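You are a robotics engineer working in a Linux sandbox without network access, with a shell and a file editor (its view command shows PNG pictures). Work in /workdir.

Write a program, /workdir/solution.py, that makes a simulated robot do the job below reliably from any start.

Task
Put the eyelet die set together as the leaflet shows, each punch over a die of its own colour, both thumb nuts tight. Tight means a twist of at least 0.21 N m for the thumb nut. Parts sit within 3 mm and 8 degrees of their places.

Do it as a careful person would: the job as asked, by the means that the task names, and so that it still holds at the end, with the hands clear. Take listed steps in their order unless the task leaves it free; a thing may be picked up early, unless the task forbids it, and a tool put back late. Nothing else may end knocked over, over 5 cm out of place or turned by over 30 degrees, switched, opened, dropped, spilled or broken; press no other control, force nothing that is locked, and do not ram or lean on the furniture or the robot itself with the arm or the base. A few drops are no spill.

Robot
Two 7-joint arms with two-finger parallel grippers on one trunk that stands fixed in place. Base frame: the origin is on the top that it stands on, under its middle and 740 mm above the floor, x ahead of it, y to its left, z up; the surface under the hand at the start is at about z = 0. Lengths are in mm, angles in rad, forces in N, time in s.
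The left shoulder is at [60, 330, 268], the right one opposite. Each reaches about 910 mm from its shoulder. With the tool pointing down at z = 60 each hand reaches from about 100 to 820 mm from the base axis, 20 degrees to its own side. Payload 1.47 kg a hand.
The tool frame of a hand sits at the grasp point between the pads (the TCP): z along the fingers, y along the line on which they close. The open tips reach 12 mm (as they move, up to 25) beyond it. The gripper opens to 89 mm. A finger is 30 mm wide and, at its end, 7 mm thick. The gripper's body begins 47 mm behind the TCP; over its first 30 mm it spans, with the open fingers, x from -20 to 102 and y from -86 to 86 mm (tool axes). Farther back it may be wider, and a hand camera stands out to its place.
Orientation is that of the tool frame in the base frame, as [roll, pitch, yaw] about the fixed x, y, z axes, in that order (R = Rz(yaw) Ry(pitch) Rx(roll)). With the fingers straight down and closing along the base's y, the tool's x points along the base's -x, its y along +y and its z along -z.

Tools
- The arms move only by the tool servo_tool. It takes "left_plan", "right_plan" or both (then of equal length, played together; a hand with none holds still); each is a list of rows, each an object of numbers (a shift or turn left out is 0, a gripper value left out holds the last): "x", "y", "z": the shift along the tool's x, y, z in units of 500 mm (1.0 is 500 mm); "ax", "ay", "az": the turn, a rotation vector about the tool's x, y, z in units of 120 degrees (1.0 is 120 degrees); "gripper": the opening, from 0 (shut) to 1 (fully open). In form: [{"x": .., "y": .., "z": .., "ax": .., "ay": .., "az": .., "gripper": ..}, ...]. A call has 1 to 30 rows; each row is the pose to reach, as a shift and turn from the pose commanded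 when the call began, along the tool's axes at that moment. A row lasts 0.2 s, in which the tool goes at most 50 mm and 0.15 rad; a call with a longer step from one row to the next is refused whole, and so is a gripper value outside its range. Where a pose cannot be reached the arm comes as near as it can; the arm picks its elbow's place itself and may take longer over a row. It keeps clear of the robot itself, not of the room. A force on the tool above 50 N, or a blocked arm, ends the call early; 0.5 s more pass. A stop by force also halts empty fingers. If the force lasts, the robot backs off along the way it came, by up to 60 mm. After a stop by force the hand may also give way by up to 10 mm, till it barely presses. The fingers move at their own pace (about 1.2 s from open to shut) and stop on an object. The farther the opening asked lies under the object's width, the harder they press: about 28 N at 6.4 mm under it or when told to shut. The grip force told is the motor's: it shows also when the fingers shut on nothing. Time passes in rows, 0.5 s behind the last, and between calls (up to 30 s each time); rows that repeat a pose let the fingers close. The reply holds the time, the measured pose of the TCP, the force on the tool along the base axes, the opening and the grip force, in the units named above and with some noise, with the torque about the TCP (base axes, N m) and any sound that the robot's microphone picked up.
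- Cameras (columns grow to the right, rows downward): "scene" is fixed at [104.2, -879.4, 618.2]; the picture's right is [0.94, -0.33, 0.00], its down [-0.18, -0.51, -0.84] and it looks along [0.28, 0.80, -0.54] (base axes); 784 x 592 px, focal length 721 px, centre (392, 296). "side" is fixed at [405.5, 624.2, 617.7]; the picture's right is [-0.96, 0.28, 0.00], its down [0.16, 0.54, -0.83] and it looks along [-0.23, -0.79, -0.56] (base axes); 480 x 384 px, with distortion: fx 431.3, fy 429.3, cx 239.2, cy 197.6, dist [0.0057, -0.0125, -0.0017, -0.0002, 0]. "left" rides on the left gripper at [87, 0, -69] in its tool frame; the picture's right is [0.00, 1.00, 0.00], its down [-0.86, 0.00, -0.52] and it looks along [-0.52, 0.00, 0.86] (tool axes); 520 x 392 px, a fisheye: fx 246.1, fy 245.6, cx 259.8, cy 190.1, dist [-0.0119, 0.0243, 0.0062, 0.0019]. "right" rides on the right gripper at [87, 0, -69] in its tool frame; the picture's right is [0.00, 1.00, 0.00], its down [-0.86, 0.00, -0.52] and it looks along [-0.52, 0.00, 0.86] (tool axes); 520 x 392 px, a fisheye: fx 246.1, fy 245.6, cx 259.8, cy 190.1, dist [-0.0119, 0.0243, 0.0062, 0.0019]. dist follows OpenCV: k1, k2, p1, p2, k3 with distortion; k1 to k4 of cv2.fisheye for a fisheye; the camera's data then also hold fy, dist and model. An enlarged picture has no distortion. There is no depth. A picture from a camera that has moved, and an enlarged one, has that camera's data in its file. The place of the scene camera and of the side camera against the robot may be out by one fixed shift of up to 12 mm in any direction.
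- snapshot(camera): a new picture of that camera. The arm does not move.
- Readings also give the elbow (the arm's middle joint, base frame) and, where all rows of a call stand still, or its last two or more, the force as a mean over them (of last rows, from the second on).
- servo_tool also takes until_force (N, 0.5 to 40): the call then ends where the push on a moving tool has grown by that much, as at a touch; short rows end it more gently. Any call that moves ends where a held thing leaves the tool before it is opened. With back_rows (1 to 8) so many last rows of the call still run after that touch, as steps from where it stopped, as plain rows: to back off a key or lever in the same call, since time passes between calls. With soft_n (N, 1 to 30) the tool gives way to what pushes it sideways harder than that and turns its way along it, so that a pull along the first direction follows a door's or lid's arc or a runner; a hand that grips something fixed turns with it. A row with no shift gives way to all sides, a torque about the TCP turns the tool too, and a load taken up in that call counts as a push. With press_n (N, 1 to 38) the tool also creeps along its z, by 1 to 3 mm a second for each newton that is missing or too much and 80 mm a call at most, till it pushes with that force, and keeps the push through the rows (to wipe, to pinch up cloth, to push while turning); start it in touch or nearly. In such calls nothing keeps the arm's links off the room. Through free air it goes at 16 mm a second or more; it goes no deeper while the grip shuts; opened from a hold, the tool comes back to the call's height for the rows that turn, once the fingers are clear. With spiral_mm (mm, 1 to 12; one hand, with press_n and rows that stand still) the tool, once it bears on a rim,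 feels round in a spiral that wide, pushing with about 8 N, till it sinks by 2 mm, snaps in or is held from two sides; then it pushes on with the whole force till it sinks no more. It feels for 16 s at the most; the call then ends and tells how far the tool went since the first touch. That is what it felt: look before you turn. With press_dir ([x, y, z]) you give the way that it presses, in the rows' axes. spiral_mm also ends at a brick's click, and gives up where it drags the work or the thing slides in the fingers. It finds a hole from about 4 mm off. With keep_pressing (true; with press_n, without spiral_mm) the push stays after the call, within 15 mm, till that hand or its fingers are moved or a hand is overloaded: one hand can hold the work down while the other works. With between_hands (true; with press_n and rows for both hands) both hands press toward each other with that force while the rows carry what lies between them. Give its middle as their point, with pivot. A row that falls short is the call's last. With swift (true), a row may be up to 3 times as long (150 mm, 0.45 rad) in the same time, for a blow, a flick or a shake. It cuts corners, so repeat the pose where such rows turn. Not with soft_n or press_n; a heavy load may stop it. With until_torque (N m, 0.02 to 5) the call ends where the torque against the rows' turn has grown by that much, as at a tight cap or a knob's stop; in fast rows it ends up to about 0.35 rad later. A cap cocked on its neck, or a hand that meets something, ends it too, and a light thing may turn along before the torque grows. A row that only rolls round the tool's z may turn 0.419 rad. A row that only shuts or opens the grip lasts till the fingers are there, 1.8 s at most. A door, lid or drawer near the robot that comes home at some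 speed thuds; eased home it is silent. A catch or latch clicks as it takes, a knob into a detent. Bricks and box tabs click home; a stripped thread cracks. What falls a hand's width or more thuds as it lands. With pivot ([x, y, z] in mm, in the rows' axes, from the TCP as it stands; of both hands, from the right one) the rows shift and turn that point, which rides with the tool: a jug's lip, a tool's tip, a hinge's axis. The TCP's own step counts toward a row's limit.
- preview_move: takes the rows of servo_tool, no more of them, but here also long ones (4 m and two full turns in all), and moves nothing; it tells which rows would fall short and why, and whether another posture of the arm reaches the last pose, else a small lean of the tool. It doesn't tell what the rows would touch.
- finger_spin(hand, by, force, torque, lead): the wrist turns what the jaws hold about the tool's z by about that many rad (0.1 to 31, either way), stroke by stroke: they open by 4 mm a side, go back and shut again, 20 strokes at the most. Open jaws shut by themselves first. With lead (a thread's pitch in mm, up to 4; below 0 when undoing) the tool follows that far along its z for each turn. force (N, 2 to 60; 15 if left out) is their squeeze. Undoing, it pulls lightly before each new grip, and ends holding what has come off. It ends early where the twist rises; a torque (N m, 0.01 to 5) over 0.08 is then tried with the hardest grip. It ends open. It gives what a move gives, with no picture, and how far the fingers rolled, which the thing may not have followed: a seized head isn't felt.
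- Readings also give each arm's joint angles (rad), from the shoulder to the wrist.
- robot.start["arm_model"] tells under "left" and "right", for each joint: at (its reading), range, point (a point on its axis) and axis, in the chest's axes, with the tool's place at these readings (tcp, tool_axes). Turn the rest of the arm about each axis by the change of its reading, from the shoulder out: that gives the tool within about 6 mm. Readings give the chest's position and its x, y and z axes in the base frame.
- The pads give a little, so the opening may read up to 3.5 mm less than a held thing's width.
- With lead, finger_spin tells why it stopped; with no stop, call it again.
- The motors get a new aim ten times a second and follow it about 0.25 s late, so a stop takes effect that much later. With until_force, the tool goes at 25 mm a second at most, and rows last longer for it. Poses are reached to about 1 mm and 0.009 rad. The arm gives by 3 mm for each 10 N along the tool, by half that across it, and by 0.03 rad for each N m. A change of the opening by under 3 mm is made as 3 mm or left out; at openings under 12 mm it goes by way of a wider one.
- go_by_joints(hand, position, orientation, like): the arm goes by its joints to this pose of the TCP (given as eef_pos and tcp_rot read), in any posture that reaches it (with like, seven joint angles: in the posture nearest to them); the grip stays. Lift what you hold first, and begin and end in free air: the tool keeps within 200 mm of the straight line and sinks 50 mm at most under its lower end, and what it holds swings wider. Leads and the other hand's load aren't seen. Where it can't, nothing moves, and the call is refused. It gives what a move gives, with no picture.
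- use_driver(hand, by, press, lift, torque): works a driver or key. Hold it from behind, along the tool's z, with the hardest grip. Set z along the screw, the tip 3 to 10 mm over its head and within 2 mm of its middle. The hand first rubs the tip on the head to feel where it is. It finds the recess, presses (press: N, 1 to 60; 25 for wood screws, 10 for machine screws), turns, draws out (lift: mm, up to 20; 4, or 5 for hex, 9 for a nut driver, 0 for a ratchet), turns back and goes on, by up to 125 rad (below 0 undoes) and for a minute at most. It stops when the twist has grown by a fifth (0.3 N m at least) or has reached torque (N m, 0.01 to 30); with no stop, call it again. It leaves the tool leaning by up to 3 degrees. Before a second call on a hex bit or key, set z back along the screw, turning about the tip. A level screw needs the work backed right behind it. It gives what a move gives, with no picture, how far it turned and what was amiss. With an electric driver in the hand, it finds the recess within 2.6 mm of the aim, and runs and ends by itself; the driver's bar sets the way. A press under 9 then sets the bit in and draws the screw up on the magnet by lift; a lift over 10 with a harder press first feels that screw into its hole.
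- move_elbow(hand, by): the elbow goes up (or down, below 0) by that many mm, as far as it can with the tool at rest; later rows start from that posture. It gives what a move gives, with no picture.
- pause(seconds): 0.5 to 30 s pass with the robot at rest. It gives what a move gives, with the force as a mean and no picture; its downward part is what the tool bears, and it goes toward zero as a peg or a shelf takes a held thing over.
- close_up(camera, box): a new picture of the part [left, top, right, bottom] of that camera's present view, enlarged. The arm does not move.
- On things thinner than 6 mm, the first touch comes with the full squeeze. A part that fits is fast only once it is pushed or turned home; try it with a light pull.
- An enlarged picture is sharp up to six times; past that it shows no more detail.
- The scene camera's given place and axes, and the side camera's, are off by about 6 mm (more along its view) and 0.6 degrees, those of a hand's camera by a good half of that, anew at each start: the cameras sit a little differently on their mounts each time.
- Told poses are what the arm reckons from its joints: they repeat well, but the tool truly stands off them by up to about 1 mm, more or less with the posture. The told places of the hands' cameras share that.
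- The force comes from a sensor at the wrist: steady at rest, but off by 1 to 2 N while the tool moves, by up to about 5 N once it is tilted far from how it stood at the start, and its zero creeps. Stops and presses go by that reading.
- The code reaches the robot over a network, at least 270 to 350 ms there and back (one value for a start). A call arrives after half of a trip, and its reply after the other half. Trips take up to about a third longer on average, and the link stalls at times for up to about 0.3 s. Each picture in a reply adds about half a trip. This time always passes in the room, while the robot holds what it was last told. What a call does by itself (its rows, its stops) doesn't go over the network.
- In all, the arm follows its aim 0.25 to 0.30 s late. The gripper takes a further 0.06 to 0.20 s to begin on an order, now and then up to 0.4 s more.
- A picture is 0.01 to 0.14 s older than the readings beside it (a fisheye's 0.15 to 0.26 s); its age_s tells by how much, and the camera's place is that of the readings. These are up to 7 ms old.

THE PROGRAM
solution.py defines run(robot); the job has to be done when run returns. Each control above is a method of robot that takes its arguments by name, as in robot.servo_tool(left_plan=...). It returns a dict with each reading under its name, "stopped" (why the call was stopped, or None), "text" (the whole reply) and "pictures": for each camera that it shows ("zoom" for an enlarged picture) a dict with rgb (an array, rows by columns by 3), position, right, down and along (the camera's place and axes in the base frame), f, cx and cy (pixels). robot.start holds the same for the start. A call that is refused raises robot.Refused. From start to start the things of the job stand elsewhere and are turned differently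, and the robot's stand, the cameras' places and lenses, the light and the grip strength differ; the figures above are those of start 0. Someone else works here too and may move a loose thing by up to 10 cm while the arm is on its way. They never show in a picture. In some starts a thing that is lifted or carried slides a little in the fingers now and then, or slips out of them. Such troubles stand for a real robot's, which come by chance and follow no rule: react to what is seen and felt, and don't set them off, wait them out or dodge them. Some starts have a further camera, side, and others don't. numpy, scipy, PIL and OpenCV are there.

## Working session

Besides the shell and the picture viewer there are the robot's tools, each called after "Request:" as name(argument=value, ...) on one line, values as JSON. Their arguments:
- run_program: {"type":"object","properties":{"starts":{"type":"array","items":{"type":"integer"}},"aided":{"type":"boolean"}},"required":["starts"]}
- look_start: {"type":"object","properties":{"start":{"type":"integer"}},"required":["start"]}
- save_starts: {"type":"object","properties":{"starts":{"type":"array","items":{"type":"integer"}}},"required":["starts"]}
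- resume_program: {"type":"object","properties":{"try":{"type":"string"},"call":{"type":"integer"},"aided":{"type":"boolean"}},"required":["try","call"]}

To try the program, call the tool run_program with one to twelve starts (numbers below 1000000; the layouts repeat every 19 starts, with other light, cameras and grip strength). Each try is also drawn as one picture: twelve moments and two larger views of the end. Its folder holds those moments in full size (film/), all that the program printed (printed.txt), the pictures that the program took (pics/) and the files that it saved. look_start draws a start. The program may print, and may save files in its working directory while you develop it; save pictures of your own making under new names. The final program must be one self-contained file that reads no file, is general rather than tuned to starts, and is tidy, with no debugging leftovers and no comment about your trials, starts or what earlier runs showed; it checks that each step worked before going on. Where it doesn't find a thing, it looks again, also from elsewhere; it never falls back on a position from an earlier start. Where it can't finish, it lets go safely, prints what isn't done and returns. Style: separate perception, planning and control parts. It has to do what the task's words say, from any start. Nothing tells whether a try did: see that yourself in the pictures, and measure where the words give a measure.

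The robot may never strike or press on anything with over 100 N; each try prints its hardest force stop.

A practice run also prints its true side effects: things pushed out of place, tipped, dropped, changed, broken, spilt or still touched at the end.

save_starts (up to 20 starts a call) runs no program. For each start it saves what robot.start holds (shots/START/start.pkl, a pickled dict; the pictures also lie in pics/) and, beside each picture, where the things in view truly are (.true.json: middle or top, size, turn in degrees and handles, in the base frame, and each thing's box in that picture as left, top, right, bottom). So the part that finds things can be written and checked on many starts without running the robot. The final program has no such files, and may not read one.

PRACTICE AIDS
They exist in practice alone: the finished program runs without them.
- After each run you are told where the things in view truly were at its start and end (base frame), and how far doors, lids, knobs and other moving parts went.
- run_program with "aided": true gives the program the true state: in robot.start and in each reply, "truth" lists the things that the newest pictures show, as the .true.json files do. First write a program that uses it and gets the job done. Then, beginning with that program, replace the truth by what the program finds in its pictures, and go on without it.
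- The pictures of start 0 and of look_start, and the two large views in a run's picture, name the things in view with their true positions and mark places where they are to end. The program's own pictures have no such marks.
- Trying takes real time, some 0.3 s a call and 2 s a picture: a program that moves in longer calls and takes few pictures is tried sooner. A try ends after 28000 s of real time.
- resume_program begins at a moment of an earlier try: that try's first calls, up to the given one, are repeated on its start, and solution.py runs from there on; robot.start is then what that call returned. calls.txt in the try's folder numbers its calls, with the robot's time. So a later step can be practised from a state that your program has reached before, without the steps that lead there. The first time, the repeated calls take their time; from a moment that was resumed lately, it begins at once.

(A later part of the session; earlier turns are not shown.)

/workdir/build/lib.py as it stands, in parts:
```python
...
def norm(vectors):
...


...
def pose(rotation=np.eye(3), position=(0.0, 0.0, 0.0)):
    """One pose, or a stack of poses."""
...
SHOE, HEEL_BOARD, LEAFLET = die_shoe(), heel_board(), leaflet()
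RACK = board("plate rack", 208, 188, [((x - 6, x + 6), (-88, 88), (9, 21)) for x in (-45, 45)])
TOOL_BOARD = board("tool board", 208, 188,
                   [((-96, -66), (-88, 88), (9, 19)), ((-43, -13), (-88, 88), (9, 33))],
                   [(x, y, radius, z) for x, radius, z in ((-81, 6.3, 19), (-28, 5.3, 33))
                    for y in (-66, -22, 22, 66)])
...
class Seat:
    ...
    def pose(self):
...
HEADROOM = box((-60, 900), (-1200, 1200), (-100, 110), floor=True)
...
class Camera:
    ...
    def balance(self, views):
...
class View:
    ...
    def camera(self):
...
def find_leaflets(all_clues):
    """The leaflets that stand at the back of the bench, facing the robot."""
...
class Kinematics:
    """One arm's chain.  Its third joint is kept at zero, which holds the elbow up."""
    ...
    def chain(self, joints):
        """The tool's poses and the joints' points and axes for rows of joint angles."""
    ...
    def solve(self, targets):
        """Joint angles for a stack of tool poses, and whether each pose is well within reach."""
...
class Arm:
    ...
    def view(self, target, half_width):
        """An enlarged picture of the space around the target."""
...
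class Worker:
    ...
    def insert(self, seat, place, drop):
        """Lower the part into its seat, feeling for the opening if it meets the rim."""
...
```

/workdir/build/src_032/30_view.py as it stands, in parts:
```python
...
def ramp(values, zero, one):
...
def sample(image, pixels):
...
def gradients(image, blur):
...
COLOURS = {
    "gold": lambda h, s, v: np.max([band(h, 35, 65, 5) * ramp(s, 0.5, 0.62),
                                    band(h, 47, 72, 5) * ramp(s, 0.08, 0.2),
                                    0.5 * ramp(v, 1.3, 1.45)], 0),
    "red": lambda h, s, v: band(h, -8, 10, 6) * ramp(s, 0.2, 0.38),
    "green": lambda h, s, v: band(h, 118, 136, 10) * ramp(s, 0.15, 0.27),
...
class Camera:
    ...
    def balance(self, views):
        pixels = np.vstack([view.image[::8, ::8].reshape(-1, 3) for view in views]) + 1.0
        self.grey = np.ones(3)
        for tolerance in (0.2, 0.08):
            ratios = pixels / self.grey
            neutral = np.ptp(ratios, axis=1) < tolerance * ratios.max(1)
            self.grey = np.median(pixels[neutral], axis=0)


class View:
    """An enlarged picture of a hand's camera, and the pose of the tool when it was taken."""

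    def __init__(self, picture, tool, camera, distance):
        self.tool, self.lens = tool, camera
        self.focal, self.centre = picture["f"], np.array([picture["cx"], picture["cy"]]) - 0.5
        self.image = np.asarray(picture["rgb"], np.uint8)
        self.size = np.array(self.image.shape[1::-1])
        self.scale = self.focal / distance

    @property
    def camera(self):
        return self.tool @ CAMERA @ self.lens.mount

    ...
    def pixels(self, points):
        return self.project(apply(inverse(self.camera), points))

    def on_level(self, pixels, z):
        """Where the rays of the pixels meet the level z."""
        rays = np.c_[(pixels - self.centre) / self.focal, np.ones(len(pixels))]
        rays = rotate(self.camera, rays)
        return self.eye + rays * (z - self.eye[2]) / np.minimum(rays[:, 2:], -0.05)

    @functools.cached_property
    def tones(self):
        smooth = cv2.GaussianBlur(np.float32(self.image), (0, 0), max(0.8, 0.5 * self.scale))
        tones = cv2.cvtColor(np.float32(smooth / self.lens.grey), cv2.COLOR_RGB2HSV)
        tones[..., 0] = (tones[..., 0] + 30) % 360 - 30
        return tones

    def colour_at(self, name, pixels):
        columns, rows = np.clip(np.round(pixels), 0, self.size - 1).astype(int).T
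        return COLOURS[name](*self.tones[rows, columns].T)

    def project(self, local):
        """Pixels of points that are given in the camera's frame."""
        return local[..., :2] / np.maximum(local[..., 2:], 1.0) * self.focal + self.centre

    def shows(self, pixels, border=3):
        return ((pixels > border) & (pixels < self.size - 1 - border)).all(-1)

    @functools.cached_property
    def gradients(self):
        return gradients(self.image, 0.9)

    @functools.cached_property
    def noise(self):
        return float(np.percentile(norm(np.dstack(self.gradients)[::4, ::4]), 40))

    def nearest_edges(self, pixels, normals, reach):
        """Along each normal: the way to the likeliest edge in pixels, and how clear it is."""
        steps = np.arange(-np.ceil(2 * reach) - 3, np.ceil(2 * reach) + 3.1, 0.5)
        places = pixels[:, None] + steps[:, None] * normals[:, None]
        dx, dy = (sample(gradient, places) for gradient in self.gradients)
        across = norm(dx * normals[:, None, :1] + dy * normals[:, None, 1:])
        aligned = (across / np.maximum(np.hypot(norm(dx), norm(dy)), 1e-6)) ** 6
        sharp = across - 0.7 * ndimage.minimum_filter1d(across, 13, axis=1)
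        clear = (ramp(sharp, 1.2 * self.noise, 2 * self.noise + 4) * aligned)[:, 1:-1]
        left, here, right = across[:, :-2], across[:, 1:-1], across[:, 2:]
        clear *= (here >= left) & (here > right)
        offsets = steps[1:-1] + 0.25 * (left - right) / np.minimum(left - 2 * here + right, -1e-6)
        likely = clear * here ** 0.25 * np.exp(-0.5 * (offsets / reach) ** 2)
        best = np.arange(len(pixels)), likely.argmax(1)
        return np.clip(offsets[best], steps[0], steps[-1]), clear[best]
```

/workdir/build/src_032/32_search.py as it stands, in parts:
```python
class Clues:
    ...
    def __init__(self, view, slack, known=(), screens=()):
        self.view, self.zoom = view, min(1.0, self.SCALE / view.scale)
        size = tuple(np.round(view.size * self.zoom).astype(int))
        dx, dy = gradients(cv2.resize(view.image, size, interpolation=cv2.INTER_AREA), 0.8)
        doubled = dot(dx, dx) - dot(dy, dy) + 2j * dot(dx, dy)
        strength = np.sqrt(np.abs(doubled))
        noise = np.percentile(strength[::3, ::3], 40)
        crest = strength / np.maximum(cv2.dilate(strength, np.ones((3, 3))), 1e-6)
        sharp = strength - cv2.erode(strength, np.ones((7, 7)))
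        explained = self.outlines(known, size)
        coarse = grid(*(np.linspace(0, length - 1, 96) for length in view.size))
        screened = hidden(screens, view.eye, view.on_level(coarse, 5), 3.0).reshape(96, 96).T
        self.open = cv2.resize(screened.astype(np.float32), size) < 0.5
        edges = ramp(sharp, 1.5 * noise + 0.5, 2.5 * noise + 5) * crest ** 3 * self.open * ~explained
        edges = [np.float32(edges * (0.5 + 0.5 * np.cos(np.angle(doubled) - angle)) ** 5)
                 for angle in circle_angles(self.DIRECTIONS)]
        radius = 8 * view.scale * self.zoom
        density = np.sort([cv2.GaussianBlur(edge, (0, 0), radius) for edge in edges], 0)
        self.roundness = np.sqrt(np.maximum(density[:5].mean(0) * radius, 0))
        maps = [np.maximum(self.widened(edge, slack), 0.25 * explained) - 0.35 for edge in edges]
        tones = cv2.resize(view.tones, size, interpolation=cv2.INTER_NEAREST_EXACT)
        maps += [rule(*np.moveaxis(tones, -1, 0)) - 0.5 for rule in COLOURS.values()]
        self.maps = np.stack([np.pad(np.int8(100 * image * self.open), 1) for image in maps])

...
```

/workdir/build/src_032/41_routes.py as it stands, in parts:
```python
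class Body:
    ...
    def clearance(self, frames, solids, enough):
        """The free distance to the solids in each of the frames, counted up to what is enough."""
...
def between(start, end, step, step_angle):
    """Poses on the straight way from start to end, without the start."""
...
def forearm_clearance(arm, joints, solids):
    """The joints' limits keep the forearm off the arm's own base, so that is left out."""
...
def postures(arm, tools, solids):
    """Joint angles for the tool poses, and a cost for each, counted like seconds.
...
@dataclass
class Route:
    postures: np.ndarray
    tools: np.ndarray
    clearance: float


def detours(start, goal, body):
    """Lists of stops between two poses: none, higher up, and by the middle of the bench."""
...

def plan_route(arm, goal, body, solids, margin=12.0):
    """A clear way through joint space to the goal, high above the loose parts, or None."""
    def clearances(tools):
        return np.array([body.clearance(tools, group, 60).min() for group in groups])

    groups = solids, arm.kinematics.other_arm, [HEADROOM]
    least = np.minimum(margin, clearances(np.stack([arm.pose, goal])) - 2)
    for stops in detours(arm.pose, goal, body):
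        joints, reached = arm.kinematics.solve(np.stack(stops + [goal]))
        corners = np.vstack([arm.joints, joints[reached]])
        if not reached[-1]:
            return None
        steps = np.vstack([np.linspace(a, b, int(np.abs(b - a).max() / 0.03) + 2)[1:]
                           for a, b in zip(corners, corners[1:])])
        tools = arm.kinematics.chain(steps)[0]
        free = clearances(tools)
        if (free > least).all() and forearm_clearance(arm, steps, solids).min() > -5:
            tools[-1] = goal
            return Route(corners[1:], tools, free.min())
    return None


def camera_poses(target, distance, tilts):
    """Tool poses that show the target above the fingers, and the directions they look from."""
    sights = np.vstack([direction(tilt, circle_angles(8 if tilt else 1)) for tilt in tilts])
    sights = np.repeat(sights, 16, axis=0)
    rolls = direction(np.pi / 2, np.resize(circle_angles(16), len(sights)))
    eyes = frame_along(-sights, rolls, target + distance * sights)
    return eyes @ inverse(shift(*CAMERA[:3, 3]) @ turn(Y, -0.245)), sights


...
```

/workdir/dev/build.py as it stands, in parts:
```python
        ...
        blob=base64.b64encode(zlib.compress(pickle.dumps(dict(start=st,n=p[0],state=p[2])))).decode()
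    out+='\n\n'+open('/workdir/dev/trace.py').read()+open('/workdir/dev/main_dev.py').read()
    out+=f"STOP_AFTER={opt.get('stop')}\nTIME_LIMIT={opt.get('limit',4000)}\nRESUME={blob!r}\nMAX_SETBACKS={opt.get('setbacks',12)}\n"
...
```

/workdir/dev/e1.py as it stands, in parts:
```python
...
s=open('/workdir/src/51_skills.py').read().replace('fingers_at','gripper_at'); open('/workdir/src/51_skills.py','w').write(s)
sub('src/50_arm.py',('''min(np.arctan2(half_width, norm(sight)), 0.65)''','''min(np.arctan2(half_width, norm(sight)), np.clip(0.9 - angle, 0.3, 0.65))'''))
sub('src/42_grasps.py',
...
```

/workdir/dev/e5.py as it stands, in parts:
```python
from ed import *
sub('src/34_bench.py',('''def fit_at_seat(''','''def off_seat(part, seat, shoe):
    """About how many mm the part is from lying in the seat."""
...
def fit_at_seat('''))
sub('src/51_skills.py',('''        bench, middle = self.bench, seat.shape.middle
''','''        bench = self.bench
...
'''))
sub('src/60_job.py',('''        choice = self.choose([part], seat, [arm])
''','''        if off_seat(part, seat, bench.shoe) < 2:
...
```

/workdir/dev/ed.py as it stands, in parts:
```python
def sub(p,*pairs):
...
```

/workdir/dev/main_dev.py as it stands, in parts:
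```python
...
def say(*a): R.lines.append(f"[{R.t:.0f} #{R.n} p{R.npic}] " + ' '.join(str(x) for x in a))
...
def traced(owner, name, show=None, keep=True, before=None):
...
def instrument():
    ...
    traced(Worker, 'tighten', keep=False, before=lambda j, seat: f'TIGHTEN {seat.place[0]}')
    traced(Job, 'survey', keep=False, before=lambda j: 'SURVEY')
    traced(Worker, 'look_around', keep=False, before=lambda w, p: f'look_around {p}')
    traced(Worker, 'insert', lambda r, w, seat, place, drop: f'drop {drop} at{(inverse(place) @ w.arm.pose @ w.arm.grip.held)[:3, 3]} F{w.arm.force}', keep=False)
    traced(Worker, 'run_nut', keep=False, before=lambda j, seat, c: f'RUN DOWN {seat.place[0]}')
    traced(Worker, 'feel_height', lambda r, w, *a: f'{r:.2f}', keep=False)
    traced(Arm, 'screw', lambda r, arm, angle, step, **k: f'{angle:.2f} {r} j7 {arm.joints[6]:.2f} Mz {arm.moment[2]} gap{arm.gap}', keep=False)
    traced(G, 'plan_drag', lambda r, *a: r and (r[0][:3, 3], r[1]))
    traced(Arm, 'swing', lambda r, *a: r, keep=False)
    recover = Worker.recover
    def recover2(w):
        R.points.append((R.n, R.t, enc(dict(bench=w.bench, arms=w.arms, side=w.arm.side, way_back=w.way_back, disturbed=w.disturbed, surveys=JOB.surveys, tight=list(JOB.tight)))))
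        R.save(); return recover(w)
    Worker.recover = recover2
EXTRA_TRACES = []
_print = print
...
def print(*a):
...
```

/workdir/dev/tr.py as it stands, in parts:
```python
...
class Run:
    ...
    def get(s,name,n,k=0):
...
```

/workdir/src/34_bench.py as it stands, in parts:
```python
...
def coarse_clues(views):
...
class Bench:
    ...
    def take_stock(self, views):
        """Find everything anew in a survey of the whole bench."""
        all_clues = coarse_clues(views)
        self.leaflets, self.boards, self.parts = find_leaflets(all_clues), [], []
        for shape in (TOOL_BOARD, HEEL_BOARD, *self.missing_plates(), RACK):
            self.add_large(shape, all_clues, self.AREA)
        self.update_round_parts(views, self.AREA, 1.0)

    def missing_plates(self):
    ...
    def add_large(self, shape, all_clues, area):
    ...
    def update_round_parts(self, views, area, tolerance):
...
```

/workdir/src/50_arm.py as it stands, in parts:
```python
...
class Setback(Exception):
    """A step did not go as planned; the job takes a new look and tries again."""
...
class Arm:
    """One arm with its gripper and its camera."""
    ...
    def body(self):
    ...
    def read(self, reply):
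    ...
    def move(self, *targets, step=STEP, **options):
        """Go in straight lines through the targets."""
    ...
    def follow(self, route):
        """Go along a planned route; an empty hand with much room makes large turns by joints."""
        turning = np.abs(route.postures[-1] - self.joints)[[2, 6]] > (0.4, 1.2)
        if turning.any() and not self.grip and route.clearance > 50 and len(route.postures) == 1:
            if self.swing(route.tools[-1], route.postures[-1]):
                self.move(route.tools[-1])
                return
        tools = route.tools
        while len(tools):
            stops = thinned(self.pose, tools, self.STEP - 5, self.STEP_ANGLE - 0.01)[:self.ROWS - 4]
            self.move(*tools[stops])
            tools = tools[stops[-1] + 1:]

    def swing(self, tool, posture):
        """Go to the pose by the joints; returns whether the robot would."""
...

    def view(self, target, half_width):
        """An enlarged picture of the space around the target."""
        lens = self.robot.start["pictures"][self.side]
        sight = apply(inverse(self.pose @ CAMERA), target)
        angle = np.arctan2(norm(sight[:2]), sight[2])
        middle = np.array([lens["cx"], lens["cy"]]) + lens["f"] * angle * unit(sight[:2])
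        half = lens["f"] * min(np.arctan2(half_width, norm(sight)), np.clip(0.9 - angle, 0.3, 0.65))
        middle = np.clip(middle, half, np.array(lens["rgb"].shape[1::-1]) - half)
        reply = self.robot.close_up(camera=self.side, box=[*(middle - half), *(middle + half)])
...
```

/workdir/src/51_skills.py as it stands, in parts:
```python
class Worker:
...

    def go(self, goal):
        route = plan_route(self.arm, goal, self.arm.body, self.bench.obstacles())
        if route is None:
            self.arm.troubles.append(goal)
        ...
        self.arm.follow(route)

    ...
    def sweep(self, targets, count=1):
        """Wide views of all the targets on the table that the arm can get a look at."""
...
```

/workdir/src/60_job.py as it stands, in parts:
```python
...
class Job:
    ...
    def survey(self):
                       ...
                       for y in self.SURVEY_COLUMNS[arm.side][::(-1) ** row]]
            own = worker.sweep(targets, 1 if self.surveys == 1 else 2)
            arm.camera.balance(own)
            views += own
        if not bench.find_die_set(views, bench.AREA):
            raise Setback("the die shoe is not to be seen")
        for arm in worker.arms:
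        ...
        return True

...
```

```bash
cd /workdir/dev && cat > t_elbow.py <<'E'
from tr import *
import sys
np.set_printoptions(precision=2,suppress=True,linewidth=200)
R=Run(sys.argv[1]); a,b=int(sys.argv[2]),int(sys.argv[3])
for n in range(a,b):
    if n not in R.log: continue
    _,name,kw,r=R.log[n]
    if name=='close_up' or not isinstance(r,dict): continue
    side='left' if 'left_plan' in kw or kw.get('hand')=='left' else 'right'
    k=S.Kinematics(R.start,side)
    P=S.pose(S.Rotation.from_euler('xyz',r[side+'_tcp_rot']).as_matrix(),r[side+'_eef_pos'])
    j,ok=k.solve(P[None])
    print(n,name[:6],side[0],len(kw.get(side+'_plan',[])),np.array(r[side+'_eef_pos']),'z',P[:3,2],'q',np.array(r[side+'_joint angles']),'nom',j[0],ok[0],'elb',r[side+'_elbow'])
print(np.array(R.start['arm_model']['left']['range']).T)
E
python3 t_elbow.py 034_start30 378 423
```

```text
378 servo_ r 1 [ 421.5 -623.3  289.3] z [-0.04 -0.04 -1.  ] q [ 0.04 -0.05 -0.68  1.91 -0.09  1.28 -0.53] nom [-0.66 -0.04  0.    1.91 -0.05  1.28 -0.56] True elb [88.0, -361.9, 562.9]
379 servo_ r 8 [ 269.4 -749.7  310.8] z [-0.  0. -1.] q [-0.2  -0.05 -0.88  1.84 -0.04  1.34 -0.29] nom [-1.11 -0.03  0.    1.84 -0.    1.34 -0.32] True elb [69.9, -372.9, 561.8]
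380 servo_ l 16 [445.5 272.4 170. ] z [-0.11  0.25 -0.96] q [ 0.83 -0.07 -0.56  2.27 -0.28  1.13  0.05] nom [ 0.26 -0.06  0.    2.27 -0.24  1.12  0.02] True elb [96.0, 332.0, 564.0]
382 servo_ l 7 [418.3 304.3 169.8] z [ 0.06 -0.08 -1.  ] q [ 0.68 -0.42 -0.63  2.58 -0.23  0.86  0.62] nom [ 0.03 -0.34  0.    2.58  0.1   0.84  0.36] True elb [15.8, 405.9, 552.9]
384 servo_ l 11 [397.7 289.5 162.9] z [ 0.34 -0.09 -0.94] q [ 0.3  -0.62 -0.24  2.91 -0.17  0.49  1.77] nom [ 0.1  -0.61  0.    2.91  0.11  0.48  1.58] True elb [-59.0, 379.9, 535.9]
386 servo_ l 1 [398.  289.4 163.1] z [ 0.35 -0.09 -0.93] q [ 0.3  -0.62 -0.25  2.91 -0.17  0.49  1.77] nom [ 0.11 -0.61  0.    2.91  0.11  0.48  1.58] True elb [-59.0, 379.9, 535.9]
387 servo_ l 18 [437.6 308.4 161.9] z [ 0.09 -0.03 -1.  ] q [ 0.8  -0.38 -0.74  2.55 -0.32  0.8  -0.01] nom [ 0.05 -0.28  0.    2.56  0.04  0.77 -0.28] True elb [34.0, 407.1, 554.0]
389 servo_ l 27 [438.4 308.6  29.9] z [ 0.1  -0.03 -0.99] q [ 0.96  0.14 -0.85  2.65  0.41  0.31 -0.57] nom [ 0.06  0.09  0.    2.67  0.1   0.28 -0.34] True elb [135.0, 291.0, 553.1]
390 servo_ l 1 [438.  308.8  29.7] z [ 0.1  -0.03 -0.99] q [ 0.96  0.14 -0.85  2.66  0.41  0.31 -0.57] nom [ 0.06  0.08  0.    2.67  0.1   0.28 -0.34] True elb [135.0, 291.0, 553.1]
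392 servo_ l 10 [437.8 308.8 161.6] z [ 0.1  -0.03 -0.99] q [ 0.86 -0.41 -0.8   2.56 -0.37  0.81  0.03] nom [ 0.04 -0.29  0.    2.57  0.04  0.76 -0.29] True elb [33.9, 417.1, 550.9]
394 servo_ l 25 [ 357.8 -128.   163.8] z [-0.07 -0.01 -1.  ] q [ 1.33  0.36 -0.41  1.79  0.23  1.06 -2.31] nom [ 0.97  0.34  0.    1.79  0.07  1.05 -2.2 ] True elb [114.9, 189.9, 524.9]
395 servo_ l 25 [ 359.1 -128.1   43.3] z [-0.06  0.01 -1.  ] q [ 1.33  0.57 -0.39  1.86  0.35  0.82 -2.4 ] nom [ 0.98  0.53  0.    1.87  0.07  0.78 -2.21] True elb [126.9, 142.0, 489.1]
396 servo_ l 5 [ 360.3 -128.4   30.9] z [-0.07 -0.   -1.  ] q [ 1.31  0.59 -0.37  1.86  0.37  0.79 -2.42] nom [ 0.97  0.56  0.    1.88  0.08  0.75 -2.23] True elb [130.8, 138.0, 484.1]
397 servo_ l 1 [ 360.1 -128.3   30.9] z [-0.07 -0.   -1.  ] q [ 1.31  0.59 -0.37  1.86  0.37  0.79 -2.42] nom [ 0.97  0.55  0.    1.88  0.08  0.75 -2.23] True elb [130.8, 138.0, 484.1]
398 servo_ l 10 [ 359.9 -127.7  158.6] z [-0.07 -0.   -1.  ] q [ 1.36  0.38 -0.44  1.78  0.24  1.06 -2.33] nom [ 0.97  0.35  0.    1.79  0.06  1.04 -2.2 ] True elb [113.9, 185.0, 521.9]
399 servo_ l 5 [ 325.9 -156.6  170.5] z [ 0.25  0.1  -0.96] q [ 1.54  0.35 -0.42  1.81 -0.16  1.   -2.33] nom [ 1.17  0.33  0.    1.8  -0.32  1.03 -2.22] True elb [86.0, 184.0, 526.1]
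401 servo_ l 9 [ 404.1 -102.2  158.3] z [-0.22 -0.09 -0.97] q [ 1.19  0.44 -0.45  1.7   0.45  1.18 -2.18] nom [ 0.81  0.4   0.    1.71  0.25  1.13 -2.06] True elb [144.0, 183.1, 512.9]
403 servo_ l 8 [ 371.  -143.4  170.5] z [-0.11  0.25 -0.96] q [ 1.41  0.69 -0.59  1.31  0.29  1.51 -1.16] nom [ 1.01  0.61  0.    1.32 -0.04  1.48 -0.96] True elb [125.1, 118.0, 466.1]
405 servo_ l 1 [ 371.  -143.6  170.7] z [-0.1   0.26 -0.96] q [ 1.41  0.69 -0.59  1.3   0.28  1.52 -1.16] nom [ 1.01  0.62  0.    1.31 -0.05  1.49 -0.96] True elb [124.9, 117.1, 465.1]
406 servo_ l 20 [ 368.4 -125.9  163. ] z [-0.66 -0.03 -0.75] q [ 1.17  0.87 -0.72  1.18  0.91  1.91  0.53] nom [0.75 0.75 0.   1.22 0.5  1.7  0.72] True elb [189.8, 114.0, 426.1]
408 servo_ l 27 [ 368.5 -126.3   31.1] z [-0.65 -0.02 -0.76] q [ 1.17  1.05 -0.66  1.24  0.96  1.71  0.42] nom [0.77 0.93 0.   1.28 0.49 1.48 0.62] True elb [197.9, 90.0, 377.1]
409 servo_ l 1 [ 368.5 -126.3   31.3] z [-0.65 -0.02 -0.76] q [ 1.17  1.05 -0.66  1.24  0.96  1.71  0.42] nom [0.77 0.93 0.   1.29 0.49 1.48 0.62] True elb [197.9, 90.0, 377.1]
411 servo_ l 10 [ 369.  -126.2  163.3] z [-0.65 -0.02 -0.76] q [ 1.17  0.88 -0.74  1.16  0.92  1.92  0.53] nom [0.76 0.75 0.   1.21 0.49 1.71 0.73] True elb [190.0, 112.0, 424.2]
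412 servo_ l 16 [329.4 -24.2 181.6] z [ 0.69 -0.03 -0.73] q [ 2.92  0.79 -1.75  2.6   0.21  0.37  1.01] nom [ 1.15 -0.16  0.    2.51 -1.12  0.75  1.96] True elb [-124.0, 234.8, 481.9]
415 servo_ l 1 [330.7 -23.7 181.2] z [ 0.7  -0.04 -0.72] q [ 2.92  0.8  -1.74  2.61  0.21  0.35  1.02] nom [ 1.15 -0.16  0.    2.52 -1.15  0.75  1.98] True elb [-126.0, 234.2, 479.0]
416 servo_ l 9 [330.1 -24.3 140.1] z [ 0.7  -0.03 -0.71] q [ 2.8   0.8  -1.57  2.63  0.24  0.25  1.08] nom [ 1.14 -0.05  0.    2.52 -1.26  0.71  2.13] True elb [-120.0, 210.2, 473.0]
419 servo_ l 2 [330.5 -24.1 136.4] z [ 0.7  -0.04 -0.72] q [ 2.79  0.79 -1.56  2.63  0.24  0.24  1.08] nom [ 1.14 -0.05  0.    2.52 -1.28  0.7   2.15] True elb [-117.9, 209.0, 473.1]
420 servo_ l 12 [330.6 -24.7 121. ] z [ 0.7  -0.03 -0.71] q [ 2.74  0.81 -1.49  2.63  0.25  0.2   1.11] nom [ 1.14  0.    0.    2.52 -1.33  0.7   2.21] True elb [-117.9, 197.9, 466.9]
421 servo_ l 1 [330.7 -24.1 121.3] z [ 0.7  -0.03 -0.71] q [ 2.74  0.81 -1.49  2.64  0.25  0.19  1.11] nom [ 1.14  0.    0.    2.52 -1.33  0.7   2.21] True elb [-117.9, 197.9, 466.9]
422 servo_ l 5 [330.  -24.4 161. ] z [ 0.7  -0.03 -0.71] q [ 2.86  0.81 -1.66  2.62  0.24  0.3   1.04] nom [ 1.15 -0.11  0.    2.52 -1.21  0.74  2.07] True elb [-126.0, 222.1, 473.9]
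[[-3.05 -2.02 -3.05 -0.05 -3.05 -1.66 -3.05]
 [ 3.05  2.06  3.05  3.16  3.05  3.11  3.05]]
```

```bash
cd /workdir/dev && cat > t_elbow2.py <<'E'
from tr import *
import sys
np.set_printoptions(precision=2,suppress=True,linewidth=200)
for f in sorted(glob.glob('/workdir/runs/03[1-4]_*/rec.pkl')):
    R=Run(f.split('/')[-2]); out=[]
    for side in ('left','right'):
        k=S.Kinematics(R.start,side)
        rs=[(n,l[3]) for n,l in R.log.items() if isinstance(l[3],dict) and (side+'_plan' in l[2] or l[2].get('hand')==side)]
        if not rs: continue
        P=np.stack([S.pose(S.Rotation.from_euler('xyz',r[side+'_tcp_rot']).as_matrix(),r[side+'_eef_pos']) for n,r in rs])
        q=np.array([r[side+'_joint angles'] for n,r in rs])
        j,ok=k.solve(P)
        en=k.chain(j)[1][:,3]; ea=k.chain(q)[1][:,3]
        sag=en[:,2]-ea[:,2]; d=np.linalg.norm(en-ea,axis=1)
        out.append(f"{side} n{len(rs)} notok{(~ok).sum()} sag>30:{(sag>30).sum()} max{sag.max():.0f} d>100:{(d>100).sum()} max{d.max():.0f} q1max{np.abs(q[:,0]).max():.2f} q3max{np.abs(q[:,2]).max():.2f} at {[rs[i][0] for i in np.flatnonzero(sag>30)][:4]}")
    print(f.split('/')[-2],' | '.join(out))
E
python3 t_elbow2.py; cat t_mem.py; grep -n "SEATS\b" -A22 ../src/20_shapes.py | head -70
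```

```text
031_start17 right n170 notok0 sag>30:0 max7 d>100:0 max65 q1max1.10 q3max0.91 at []
032_start0 left n100 notok0 sag>30:0 max17 d>100:1 max126 q1max1.08 q3max0.83 at [] | right n237 notok0 sag>30:15 max123 d>100:19 max270 q1max1.38 q3max1.74 at [47, 242, 244, 356]
032_start18 left n856 notok0 sag>30:19 max65 d>100:20 max207 q1max1.43 q3max2.04 at [135, 136, 137, 138] | right n271 notok0 sag>30:11 max131 d>100:34 max261 q1max1.60 q3max2.00 at [72, 154, 155, 157]
032_start2 left n92 notok0 sag>30:4 max56 d>100:21 max201 q1max1.28 q3max2.14 at [119, 124, 422, 423] | right n546 notok0 sag>30:133 max104 d>100:238 max250 q1max2.54 q3max2.19 at [158, 159, 162, 163]
032_start4 left n155 notok0 sag>30:0 max17 d>100:2 max127 q1max1.44 q3max1.35 at [] | right n40 notok0 sag>30:0 max28 d>100:5 max148 q1max1.01 q3max0.72 at []
033_start1 left n97 notok0 sag>30:6 max121 d>100:11 max254 q1max2.38 q3max1.69 at [181, 183, 184, 189] | right n547 notok0 sag>30:9 max66 d>100:47 max199 q1max1.72 q3max1.22 at [67, 278, 281, 282]
033_start16 left n151 notok0 sag>30:1 max40 d>100:7 max182 q1max1.34 q3max0.65 at [452] | right n533 notok0 sag>30:30 max94 d>100:45 max237 q1max1.47 q3max2.02 at [273, 276, 277, 280]
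033_start4 left n93 notok0 sag>30:0 max15 d>100:1 max125 q1max1.09 q3max0.80 at [] | right n612 notok0 sag>30:13 max92 d>100:22 max240 q1max1.89 q3max1.28 at [296, 461, 463, 464]
033_start9 left n117 notok0 sag>30:0 max24 d>100:2 max148 q1max1.55 q3max1.14 at [] | right n474 notok0 sag>30:32 max187 d>100:64 max353 q1max1.38 q3max1.13 at [215, 218, 225, 447]
034_start19 
034_start22 
034_start24 
034_start25 left n109 notok0 sag>30:0 max30 d>100:2 max165 q1max1.58 q3max1.38 at [] | right n523 notok0 sag>30:50 max98 d>100:69 max256 q1max1.43 q3max0.86 at [46, 240, 243, 518]
034_start26 
034_start27 left n573 notok0 sag>30:50 max170 d>100:61 max315 q1max2.99 q3max1.81 at [83, 108, 110, 112] | right n31 notok0 sag>30:0 max27 d>100:2 max145 q1max1.01 q3max0.62 at []
034_start29 left n376 notok0 sag>30:1 max38 d>100:3 max143 q1max1.57 q3max1.40 at [833] | right n224 notok0 sag>30:2 max68 d>100:4 max214 q1max1.08 q3max1.03 at [399, 401]
034_start30 left n194 notok0 sag>30:8 max94 d>100:12 max236 q1max2.92 q3max1.75 at [83, 412, 415, 416] | right n73 notok0 sag>30:3 max42 d>100:5 max142 q1max1.04 q3max1.07 at [353, 355, 356]
034_start31 
034_start33 
034_start34 
034_start37 
from tr import *
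import resource,tracemalloc
rss=lambda: resource.getrusage(resource.RUSAGE_SELF).ru_maxrss//1024
R=Run('034_start25'); print('loaded',rss())
a,r=R.get('take_stock',0); B,V=a; print('views',len(V),V[0].size,rss())
for name in ('coarse_clues','find_leaflets','find_large','find_round_parts','promising_spots'):
    def wrap(f,name=name):
        def g(*a,**k):
            t=time.time(); r=f(*a,**k); print(name,rss(),round(time.time()-t,1)); return r
        return g
    setattr(S,name,wrap(getattr(S,name)))
B.take_stock(V); print(rss())
274:SEATS = tuple(itertools.chain(*STEPS))
275:NUT_SEATS, COLLAR_TOP, THREAD_LEAD = STEPS[-1], 108.0, 1.25 / (2 * np.pi)
276-
277-
278-@functools.lru_cache(maxsize=None)
279-def assembled(seats):
280-    """The shoe with parts in these seats, as one shape; nuts may be anywhere on their studs."""
281-    shape = replace(SHOE, solids=list(SHOE.solids), mantles=list(SHOE.mantles),
282-                    slabs=list(SHOE.slabs))
283-    for seat in seats:
284-        part, (x, y, z) = seat.shape, seat.place
285-        if part is NUT:
286-            shape.solids.append(cylinder(NUT.grip_width / 2, (COLLAR_TOP, z + NUT.height), x, y))
287-            continue
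288-        shape.solids += Thing(part, seat.pose).solids
289-        shape.edges = np.vstack([shape.edges, part.edges + [x, y, z, 0, 0, 0]])
290-        shape.mantles += [tuple(np.add(mantle, [x, y, 0, z, 0, z])) for mantle in part.mantles]
291-        shape.slabs += [slab.moved(seat.pose) for slab in part.slabs]
292-    shape.core = shape.core[~hidden(shape.solids[1:], 5000 * Z, shape.core, 2.0)]
293-    return shape
```

```bash
cd /workdir && python3 dev/build.py lib && cd dev && cat data.py trace.py && python3 t_mem.py; cat ../src/00_head.py; cat ../runs/034_start19/printed.txt | head; ls ../runs/034_start19 ../runs/034_start26
```

```text
import pickle, glob, cv2, numpy as np, sys
sys.path.insert(0,'/workdir/build')
np.set_printoptions(suppress=True,precision=2,linewidth=200)
def folder(n): return glob.glob(f'/workdir/runs/02[012]_start{n}')[0]
def load(f):
    """record, and its pictures each with the last readings"""
    if isinstance(f,int): f=folder(f)
    d=pickle.load(open(f+'/rec.pkl','rb')); files=sorted(glob.glob(f+'/pics/*_zoom.png'),key=lambda p:int(p.split('/')[-1].split('_')[0])); pics=[]; last=d['start']
    for k,(name,kw,r) in enumerate(d['log']):
        if not isinstance(r,dict): continue
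        if name=='close_up':
            p=dict(r['pictures']['zoom']); p['file']=files[len(pics)] if len(pics)<len(files) else None; p['side']=kw['camera']; p['read']=last; p['call']=k; pics.append(p)
        elif 'right_eef_pos' in r: last=r
    d['pics']=pics
    return d
def rgb(p):
    if 'rgb' not in p: p['rgb']=cv2.imread(p['file'])[:,:,::-1].copy()
    return p
def sheet(ims,cols,name='/workdir/view/m.png',size=None):
    if size: ims=[cv2.resize(i,None,fx=size/max(i.shape[:2]),fy=size/max(i.shape[:2]),interpolation=cv2.INTER_AREA if size<max(i.shape[:2]) else cv2.INTER_CUBIC) for i in ims]
    h=max(i.shape[0] for i in ims); w=max(i.shape[1] for i in ims); rows=(len(ims)+cols-1)//cols
    M=np.zeros((rows*h,cols*w,3),np.uint8)
    for k,i in enumerate(ims): M[(k//cols)*h:(k//cols)*h+i.shape[0],(k%cols)*w:(k%cols)*w+i.shape[1]]=i if i.ndim==3 else i[...,None]
    cv2.imwrite(name,M[:,:,::-1])
import lib as S
def tool_of(p):
    r=p['read']; s=p['side']
    return S.pose(S.Rotation.from_euler('xyz',r[s+'_tcp_rot']).as_matrix(),r[s+'_eef_pos'])
def views_of(d,mounts=None):
    mounts=mounts or dict(left=np.eye(4),right=np.eye(4)); out=[]; cams={s:S.Camera(mounts[s]) for s in mounts}
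    for p,t in zip(d['pics'],d['extra']):
        v=S.View(rgb(p),tool_of(p),cams[p['side']],380 if t[0]=='survey' else 300); v.tag=t[0]; v.side=p['side']; v.rgb=p['rgb']; out.append(v)
    for s in cams: cams[s].balance([v for v in out if v.side==s and v.tag=='survey'])
    return out,mounts
def truth(d,name): return [t for t in d['start']['truth'] if t['name']==name]
def flat(t): return S.shift(t['centre'][0],t['centre'][1],t['foot_top_z'][0])@S.turn(S.Z,np.radians(t['yaw']))
def draw(v,things,k=1.0,crop=None,half=40,occ=()):
    im=v.rgb; off=np.zeros(2)
    if crop is not None:
        c=S.apply(S.inverse(v.camera),crop); u=v.project(c); h=half*v.focal/c[2]; k=k/(2*h); off=u-h
        im=cv2.warpAffine(im,np.array([[k,0,-off[0]*k],[0,k,-off[1]*k]]),(int(round(2*h*k)),)*2,flags=cv2.INTER_CUBIC)
    else: im=cv2.warpAffine(im,np.array([[k,0,0],[0,k,0]],float),tuple(int(x) for x in v.size*k),flags=cv2.INTER_CUBIC)
    for t in things:
        T=S.inverse(v.camera)@t.pose; e=t.shape.outline(S.inverse(T)[:3,3])
        e=e[~S.hidden(occ,v.camera[:3,3],S.apply(t.pose,e[:,:3]),-.4)]
        for u in (v.project(S.apply(T,e[:,:3]))-off)*k:
            if np.abs(u).max()<3000: cv2.circle(im,tuple(int(x) for x in u*16),10,(255,0,255),-1,cv2.LINE_AA,4)
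    return im
def calibrated(n):
    d=load(n); V,M=views_of(d,pickle.load(open('/workdir/build/mounts.pkl','rb'))[n]); return d,V
def ortho(v,x0,x1,y0,y1,z,k=2,T=np.eye(4),step=20):
    """rows: x downward, columns: y rightward"""
    xs=np.arange(x0,x1,1/k); ys=np.arange(y0,y1,1/k); P=S.apply(T,S.grid(xs,ys,[z])).reshape(len(xs),len(ys),3)
    u=v.project(S.apply(S.inverse(v.camera),P)).astype(np.float32); im=cv2.remap(v.rgb,u,None,cv2.INTER_CUBIC)
    for x in range(int(np.ceil(x0/step))*step,int(x1),step):
        r=int((x-x0)*k); cv2.line(im,(0,r),(8,r),(255,255,0)); cv2.putText(im,str(x),(10,r+4),0,.35,(255,255,0))
    for y in range(int(np.ceil(y0/step))*step,int(y1),step):
        c=int((y-y0)*k); cv2.line(im,(c,0),(c,8),(255,255,0)); cv2.putText(im,str(y),(c-10,20),0,.35,(255,255,0))
    return im
def nearest(V,p,n=1,tag='survey'):
    return sorted([v for v in V if v.tag==tag],key=lambda v:S.norm(v.camera[:2,3]-p[:2]))[:n]
# ---- development only: logging, tracing, checkpoints ----
import pickle, time, traceback, base64, zlib, types
np.set_printoptions(suppress=True, precision=2, linewidth=200)
_SHAPES = {s.name: s for s in (*ROUND_PARTS, *PLATES, SHOE, HEEL_BOARD, LEAFLET, RACK, TOOL_BOARD)}
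_ASM = {}
_assembled = assembled
def assembled(seats):
    s = _assembled(seats); _ASM[id(s)] = seats; return s
def enc(o):
    if isinstance(o, Shape): return ('@asm', enc(_ASM[id(o)])) if id(o) in _ASM else ('@shape', o.name)
    if isinstance(o, Seat): return ('@seat', o.shape.name, o.place, o.entry, o.drops)
    if isinstance(o, Thing): return ('@thing', enc(o.shape), o.pose.copy(), o.match, o.tint, o.evidence)
    if isinstance(o, Solid): return ('@solid', o.frame, o.half, o.radius, o.floor)
    if isinstance(o, View): return ('@view', o.index, o.side, o.tool, enc(o.lens), o.focal, o.centre, o.scale)
    if isinstance(o, Camera): return ('@cam', o.mount.copy(), o.grey, o.is_calibrated)
    if isinstance(o, Bench): return ('@bench', enc(o.leaflets), enc(o.boards), enc(o.parts), None if o.shoe is None else o.shoe.copy(), enc(o.filled))
    if isinstance(o, Grip): return ('@grip', enc(o.shape), o.held, o.width, o.cost, o.fits_seat)
    if isinstance(o, Arm): return ('@arm', o.side, o.pose, o.joints, o.gap, enc(o.grip), list(o.troubles), enc(o.camera))
    if isinstance(o, Visit): return ('@visit', o.way, o.gap, o.drop, o.cost)
    if isinstance(o, Transfer): return ('@transfer', enc(o.grip), enc(o.pick), o.cost, o.rest)
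    if isinstance(o, np.ndarray): return o.copy()
    if isinstance(o, (list, tuple)): return type(o)(enc(x) for x in o)
    if isinstance(o, dict): return {k: enc(v) for k, v in o.items()}
    if isinstance(o, (int, float, str, bool, type(None), np.generic)): return o
    return ('@other', type(o).__name__)
def dec(o, ctx=None):
    d = lambda x: dec(x, ctx)
    if isinstance(o, tuple) and o and isinstance(o[0], str) and o[0][:1] == '@':
        k, a = o[0], o[1:]
        if k == '@asm': return assembled(d(a[0]))
        if k == '@shape': return _SHAPES[a[0]]
        if k == '@seat':
            same = [s for s in itertools.chain(*STEPS) if s.shape.name == a[0] and tuple(s.place) == tuple(a[1])]
            return same[0] if same else Seat(_SHAPES[a[0]], *a[1:])
        if k == '@thing': return Thing(d(a[0]), a[1].copy(), *a[2:])
        if k == '@solid': return Solid(*a)
        if k == '@cam': return Camera(a[0].copy(), *a[1:])
        if k == '@view':
            v = View.__new__(View); v.index, v.side, v.tool, v.lens, v.focal, v.centre, v.scale = a[0], a[1], a[2], d(a[3]), *a[4:]
            v.image = v.rgb = ctx.image(v.index); v.size = np.array(v.image.shape[1::-1]); return v
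        if k == '@bench':
            b = Bench(); b.leaflets, b.boards, b.parts, b.shoe, b.filled = d(a[0]), d(a[1]), d(a[2]), a[3], d(a[4]); return b
        if k == '@grip': return Grip(d(a[0]), *a[1:])
        if k == '@arm':
            r = Arm.__new__(Arm); r.side, r.pose, r.joints, r.gap, r.grip, r.troubles, r.camera = *a[:4], d(a[4]), list(a[5]), d(a[6])
            r.kinematics = Kinematics(ctx.start, r.side); return r
        if k == '@visit': return Visit(*a)
        if k == '@transfer': return Transfer(d(a[0]), d(a[1]), *a[2:])
        return None
    if isinstance(o, (list, tuple)): return type(o)(d(x) for x in o)
    if isinstance(o, dict): return {k: d(v) for k, v in o.items()}
    return o
loaded 109
views 24 [520 520] 128
coarse_clues 433 3.6
find_leaflets 490 1.3
find_large 559 3.6
find_large 559 2.5
find_large 559 3.2
find_large 606 3.0
find_large 606 1.1
find_large 606 2.2
promising_spots 751 0.3
find_round_parts 870 58.2
870
"""Put the eyelet die set together as its leaflet shows.

The hand cameras survey the bench, and every thing is found by laying a model of its edges over
several pictures.  Each part is then looked at closely, taken with a grasp that is clear of its
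neighbours both where it lies and where it goes, set in under a light force guard and checked.
A part that cannot go straight in is first laid down in a better way, and one that is lost is
looked for again.

Sections: geometry, models, perception, planning, control, the job.
Lengths are in mm, angles in rad and forces in N; poses are 4 x 4 matrices in the base frame.
"""

import contextlib
import functools
import itertools
from dataclasses import dataclass, field, replace

import cv2
import numpy as np
from scipy import ndimage
from scipy.spatial.transform import Rotation

../runs/034_start19:
log.txt
pics
printed.txt
rec.pkl
solution.py

../runs/034_start26:
log.txt
pics
printed.txt
rec.pkl
solution.py
```

```bash
cd /workdir && cat > /tmp/e.py <<'E'
import sys; sys.path.insert(0,'/workdir/dev')
from ed import *
sub('src/30_view.py',
('''    @functools.cached_property
    def tones(self):
        smooth = cv2.GaussianBlur(np.float32(self.image), (0, 0), max(0.8, 0.5 * self.scale))
        tones = cv2.cvtColor(np.float32(smooth / self.lens.grey), cv2.COLOR_RGB2HSV)
        tones[..., 0] = (tones[..., 0] + 30) % 360 - 30
        return tones

    def colour_at(self, name, pixels):
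        columns, rows = np.clip(np.round(pixels), 0, self.size - 1).astype(int).T
        return COLOURS[name](*self.tones[rows, columns].T)
''','''    @functools.cached_property
    def smooth(self):
        return cv2.GaussianBlur(self.image, (0, 0), max(0.8, 0.5 * self.scale))

    def colour_at(self, name, pixels):
        if not len(pixels):
            return np.zeros(0)
        columns, rows = np.clip(np.round(pixels), 0, self.size - 1).astype(int).T
        return COLOURS[name](*self.lens.tones(self.smooth[None, rows, columns]))[0]
'''),
('''            self.grey = np.median(pixels[neutral], axis=0)
''','''            self.grey = np.median(pixels[neutral], axis=0)

    def tones(self, image):
        """Hue in degrees, saturation, and brightness against that of the table."""
        tones = cv2.cvtColor(np.float32(image / self.grey), cv2.COLOR_RGB2HSV)
        return (tones[..., 0] + 30) % 360 - 30, tones[..., 1], tones[..., 2]
'''),
('''        return gradients(self.image, 0.9)
''','''        return [np.int16(self.GRADIENT_STEPS * slope) for slope in gradients(self.image, 0.9)]
'''),
('''        return float(np.percentile(norm(np.dstack(self.gradients)[::4, ::4]), 40))
''','''        slopes = np.dstack(self.gradients)[::4, ::4] / self.GRADIENT_STEPS
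        return float(np.percentile(norm(slopes), 40))
'''),
('''        dx, dy = (sample(gradient, places) for gradient in self.gradients)
''','''        dx, dy = (sample(slope, places) / self.GRADIENT_STEPS for slope in self.gradients)
'''),
('''when it was taken."""

''','''when it was taken."""

    GRADIENT_STEPS = np.float32(200)

'''))
sub('src/32_search.py',
('''        tones = cv2.resize(view.tones, size, interpolation=cv2.INTER_NEAREST_EXACT)
        maps += [rule(*np.moveaxis(tones, -1, 0)) - 0.5 for rule in COLOURS.values()]
''','''        tones = view.lens.tones(cv2.resize(view.smooth, size))
        maps += [rule(*tones) - 0.5 for rule in COLOURS.values()]
'''),
('''np.sqrt(np.maximum(density[:5].mean(0) * radius, 0))''','''np.float16(np.sqrt(np.maximum(density[:5].mean(0) * radius, 0)))'''),
('''        edges = ramp(sharp, 1.5 * noise + 0.5, 2.5 * noise + 5) * crest ** 3 * self.open * ~explained
''','''        edges = ramp(sharp, 1.5 * noise + 0.5, 2.5 * noise + 5) * crest ** 3
        edges *= self.open & ~explained
'''))
sub('src/34_bench.py',
('''        all_clues = coarse_clues(views)
        self.leaflets, self.boards, self.parts = find_leaflets(all_clues), [], []
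        for shape in (TOOL_BOARD, HEEL_BOARD, *self.missing_plates(), RACK):
            self.add_large(shape, all_clues, self.AREA)
        self.update_round_parts(views, self.AREA, 1.0)
''','''        self.list_large_things(coarse_clues(views))
        self.update_round_parts(views, self.AREA, 1.0)

    def list_large_things(self, all_clues):
        self.leaflets, self.boards, self.parts = find_leaflets(all_clues), [], []
        for shape in (TOOL_BOARD, HEEL_BOARD, *self.missing_plates(), RACK):
            self.add_large(shape, all_clues, self.AREA)
'''))
E
python3 /tmp/e.py; python3 dev/build.py lib; cd dev; cat > t_mem.py <<'E'
from tr import *
import resource,tracemalloc
rss=lambda: resource.getrusage(resource.RUSAGE_SELF).ru_maxrss//1024
R=Run('034_start25'); print('loaded',rss())
a,r=R.get('take_stock',0); B,V=a; print('views',len(V),V[0].size,rss())
if len(sys.argv)>1: tracemalloc.start()
for name in ('coarse_clues','find_leaflets','find_large','find_round_parts','promising_spots'):
    def wrap(f,name=name):
        def g(*a,**k):
            t=time.time(); tracemalloc.reset_peak(); r=f(*a,**k); print(name,rss(),round(time.time()-t,1),np.array(tracemalloc.get_traced_memory())//2**20); return r
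        return g
    setattr(S,name,wrap(getattr(S,name)))
B.take_stock(V); print(rss())
print(' '.join(f'{p.shape.name}:{p.evidence:.0f}' for p in B.parts))
E
python3 t_mem.py 1; grep take_stock ../runs/034_start25/log.txt | cut -c1-900; grep -n "def hidden" -A22 ../src/10_geometry.py
```

```text
loaded 109
views 24 [520 520] 128
coarse_clues 340 3.5 [141 201]
find_leaflets 359 1.8 [178 198]
find_large 420 4.7 [191 262]
find_large 420 4.0 [197 225]
find_large 420 7.1 [212 234]
find_large 457 6.5 [212 274]
find_large 457 3.4 [212 222]
find_large 457 4.4 [212 263]
promising_spots 457 0.3 [220 244]
find_round_parts 564 78.4 [ 93 327]
564
punch holder:1632 striker plate:1141 edge fence:800 spring:474 thumb nut:467 spring:430 collar:387 collar:320 hook die:261 hook die:240 eyelet punch:231 eyelet punch:224 eyelet die:175 thumb nut:173 hook punch:159 eyelet die:140 hook punch:115 collar:77 thumb nut:36 thumb nut:33 eyelet punch:32 collar:22 thumb nut:21 eyelet punch:17 thumb nut:16
[213 #88 p33]   take_stock 2 leaflets ['tool board', 'heel board', 'plate rack'] punch holder:1632 striker plate:1142 edge fence:799 spring:475 thumb nut:466 spring:430 collar:387 collar:320 hook die:261 hook die:240 eyelet punch:231 eyelet punch:224 eyelet die:175 thumb nut:173 hook punch:159 eyelet die:140 hook punch:115 collar:77 thumb nut:34 eyelet punch:32 thumb nut:24 thumb nut:22 collar:22 eyelet punch:17 thumb nut:16 (101s)
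```

```bash
cd /workdir && cat > /tmp/e.py <<'E'
import sys; sys.path.insert(0,'/workdir/dev')
from ed import *
sub('src/41_routes.py',
('''class Route:
    postures: np.ndarray
    tools: np.ndarray
    clearance: float
''','''class Route:
    """Finely spaced tool poses, and the last posture if there is room to simply swing to it."""

    tools: np.ndarray
    posture: np.ndarray = None
'''))
between('src/41_routes.py','def plan_route(','def camera_poses(','''def plan_route(arm, goal, body, solids, margin=12.0):
    """A clear way through joint space to the goal, high above the loose parts, or None.

    It starts from the arm's own posture or, failing that, from the one with the elbow up.
    """
    def clearances(tools):
        return np.array([body.clearance(tools, group, 60).min() for group in groups])

    groups = solids, arm.kinematics.other_arm, [HEADROOM]
    least = np.minimum(margin, clearances(np.stack([arm.pose, goal])) - 2)
    upright, regular = arm.kinematics.solve(arm.pose[None])
    firsts = [arm.joints, *upright[regular]]
    for stops, first in itertools.product(detours(arm.pose, goal, body), firsts):
        joints, reached = arm.kinematics.solve(np.stack(stops + [goal]))
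        corners = np.vstack([first, joints[reached]])
        if not reached[-1]:
            return None
        steps = np.vstack([np.linspace(a, b, int(np.abs(b - a).max() / 0.03) + 2)[1:]
                           for a, b in zip(corners, corners[1:])])
        tools = arm.kinematics.chain(steps)[0]
        free, forearm = clearances(tools), forearm_clearance(arm, steps, solids)
        if (free > least).all() and forearm.min() > min(-5, forearm[0] - 5):
            tools[-1] = goal
            roomy = not stops and first is arm.joints and free.min() > 50
            return Route(tools, joints[-1] if roomy else None)
    return None


''')
sub('src/50_arm.py',
('''        turning = np.abs(route.postures[-1] - self.joints)[[2, 6]] > (0.4, 1.2)
        if turning.any() and not self.grip and route.clearance > 50 and len(route.postures) == 1:
            if self.swing(route.tools[-1], route.postures[-1]):
                self.move(route.tools[-1])
                return
''','''        if route.posture is not None and not self.grip:
            turning = np.abs(route.posture - self.joints)[[2, 6]] > (0.4, 1.2)
            if turning.any() and self.swing(route.tools[-1], route.posture):
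                self.move(route.tools[-1])
                return
'''),
('''    def view(self, target''','''    def raise_elbow(self):
        """Bring an elbow that has sagged back up to where the plans take it to be."""
        upright, regular = self.kinematics.solve(self.pose[None])
        planned, actual = self.kinematics.chain(np.vstack([upright, self.joints]))[1][:, 3, 2]
        if regular[0] and planned - actual > 50:
            with contextlib.suppress(self.robot.Refused):
                self.read(self.robot.move_elbow(hand=self.side, by=planned - actual))

    def view(self, target'''))
sub('src/51_skills.py',
('''    def go(self, goal):
        route =''','''    def go(self, goal):
        self.arm.raise_elbow()
        route ='''))
sub('src/60_job.py',
('''            own = worker.sweep(targets, 1 if self.surveys == 1 else 2)
            arm.camera.balance(own)
''','''            own = worker.sweep(targets, 1 if self.surveys == 1 else 2)
            if not own:
                raise Setback(f"the {arm.side} hand cannot get a look at the bench")
            arm.camera.balance(own)
'''))
sub('dev/main_dev.py',
('''    traced(Arm, 'swing', lambda r, *a: r, keep=False)
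''','''    traced(Arm, 'swing', lambda r, *a: r, keep=False)
    elbow = Arm.raise_elbow
    def elbow2(arm):
        n, q, p = R.n, arm.joints, arm.pose; elbow(arm)
        if R.n > n: say('  elbow', q, '->', arm.joints, 'tool moved', arm.pose[:3, 3] - p[:3, 3], getattr(R, 'last', {}).get('text', '')[:60])
    Arm.raise_elbow = elbow2
'''))
E
python3 /tmp/e.py; cat dev/build.py; python3 dev/build.py dev resume=034_start30:422 stop=12
```

```text
"""build.py lib | build.py final | build.py dev [stop=N] [limit=T] [resume=RUNFOLDER:CALL]"""
import sys,glob,pickle,zlib,base64
parts=[open(f).read().strip('\n') for f in sorted(glob.glob('/workdir/src/*.py'))]
lib='\n\n\n'.join(parts)+'\n'
open('/workdir/build/lib.py','w').write(lib+open('/workdir/dev/trace.py').read())
mode=sys.argv[1]; opt=dict(a.split('=') for a in sys.argv[2:])
if mode=='lib': sys.exit()
out=lib
if mode=='dev':
    blob=None
    if 'resume' in opt:
        f,n=opt['resume'].split(':'); d=pickle.load(open(f'/workdir/runs/{f}/rec.pkl','rb'))
        p=[p for p in d['points'] if p[0]<=int(n)][-1]; print('resume at call',p[0],'t',p[1])
        st={k:v for k,v in d['start'].items() if k not in('truth','text')}
        blob=base64.b64encode(zlib.compress(pickle.dumps(dict(start=st,n=p[0],state=p[2])))).decode()
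    out+='\n\n'+open('/workdir/dev/trace.py').read()+open('/workdir/dev/main_dev.py').read()
    out+=f"STOP_AFTER={opt.get('stop')}\nTIME_LIMIT={opt.get('limit',4000)}\nRESUME={blob!r}\nMAX_SETBACKS={opt.get('setbacks',12)}\n"
open('/workdir/solution.py','w').write(out)
compile(out,'solution.py','exec')
print(len(out.splitlines()),'lines')
resume at call 422 t 1104.9
2728 lines
```

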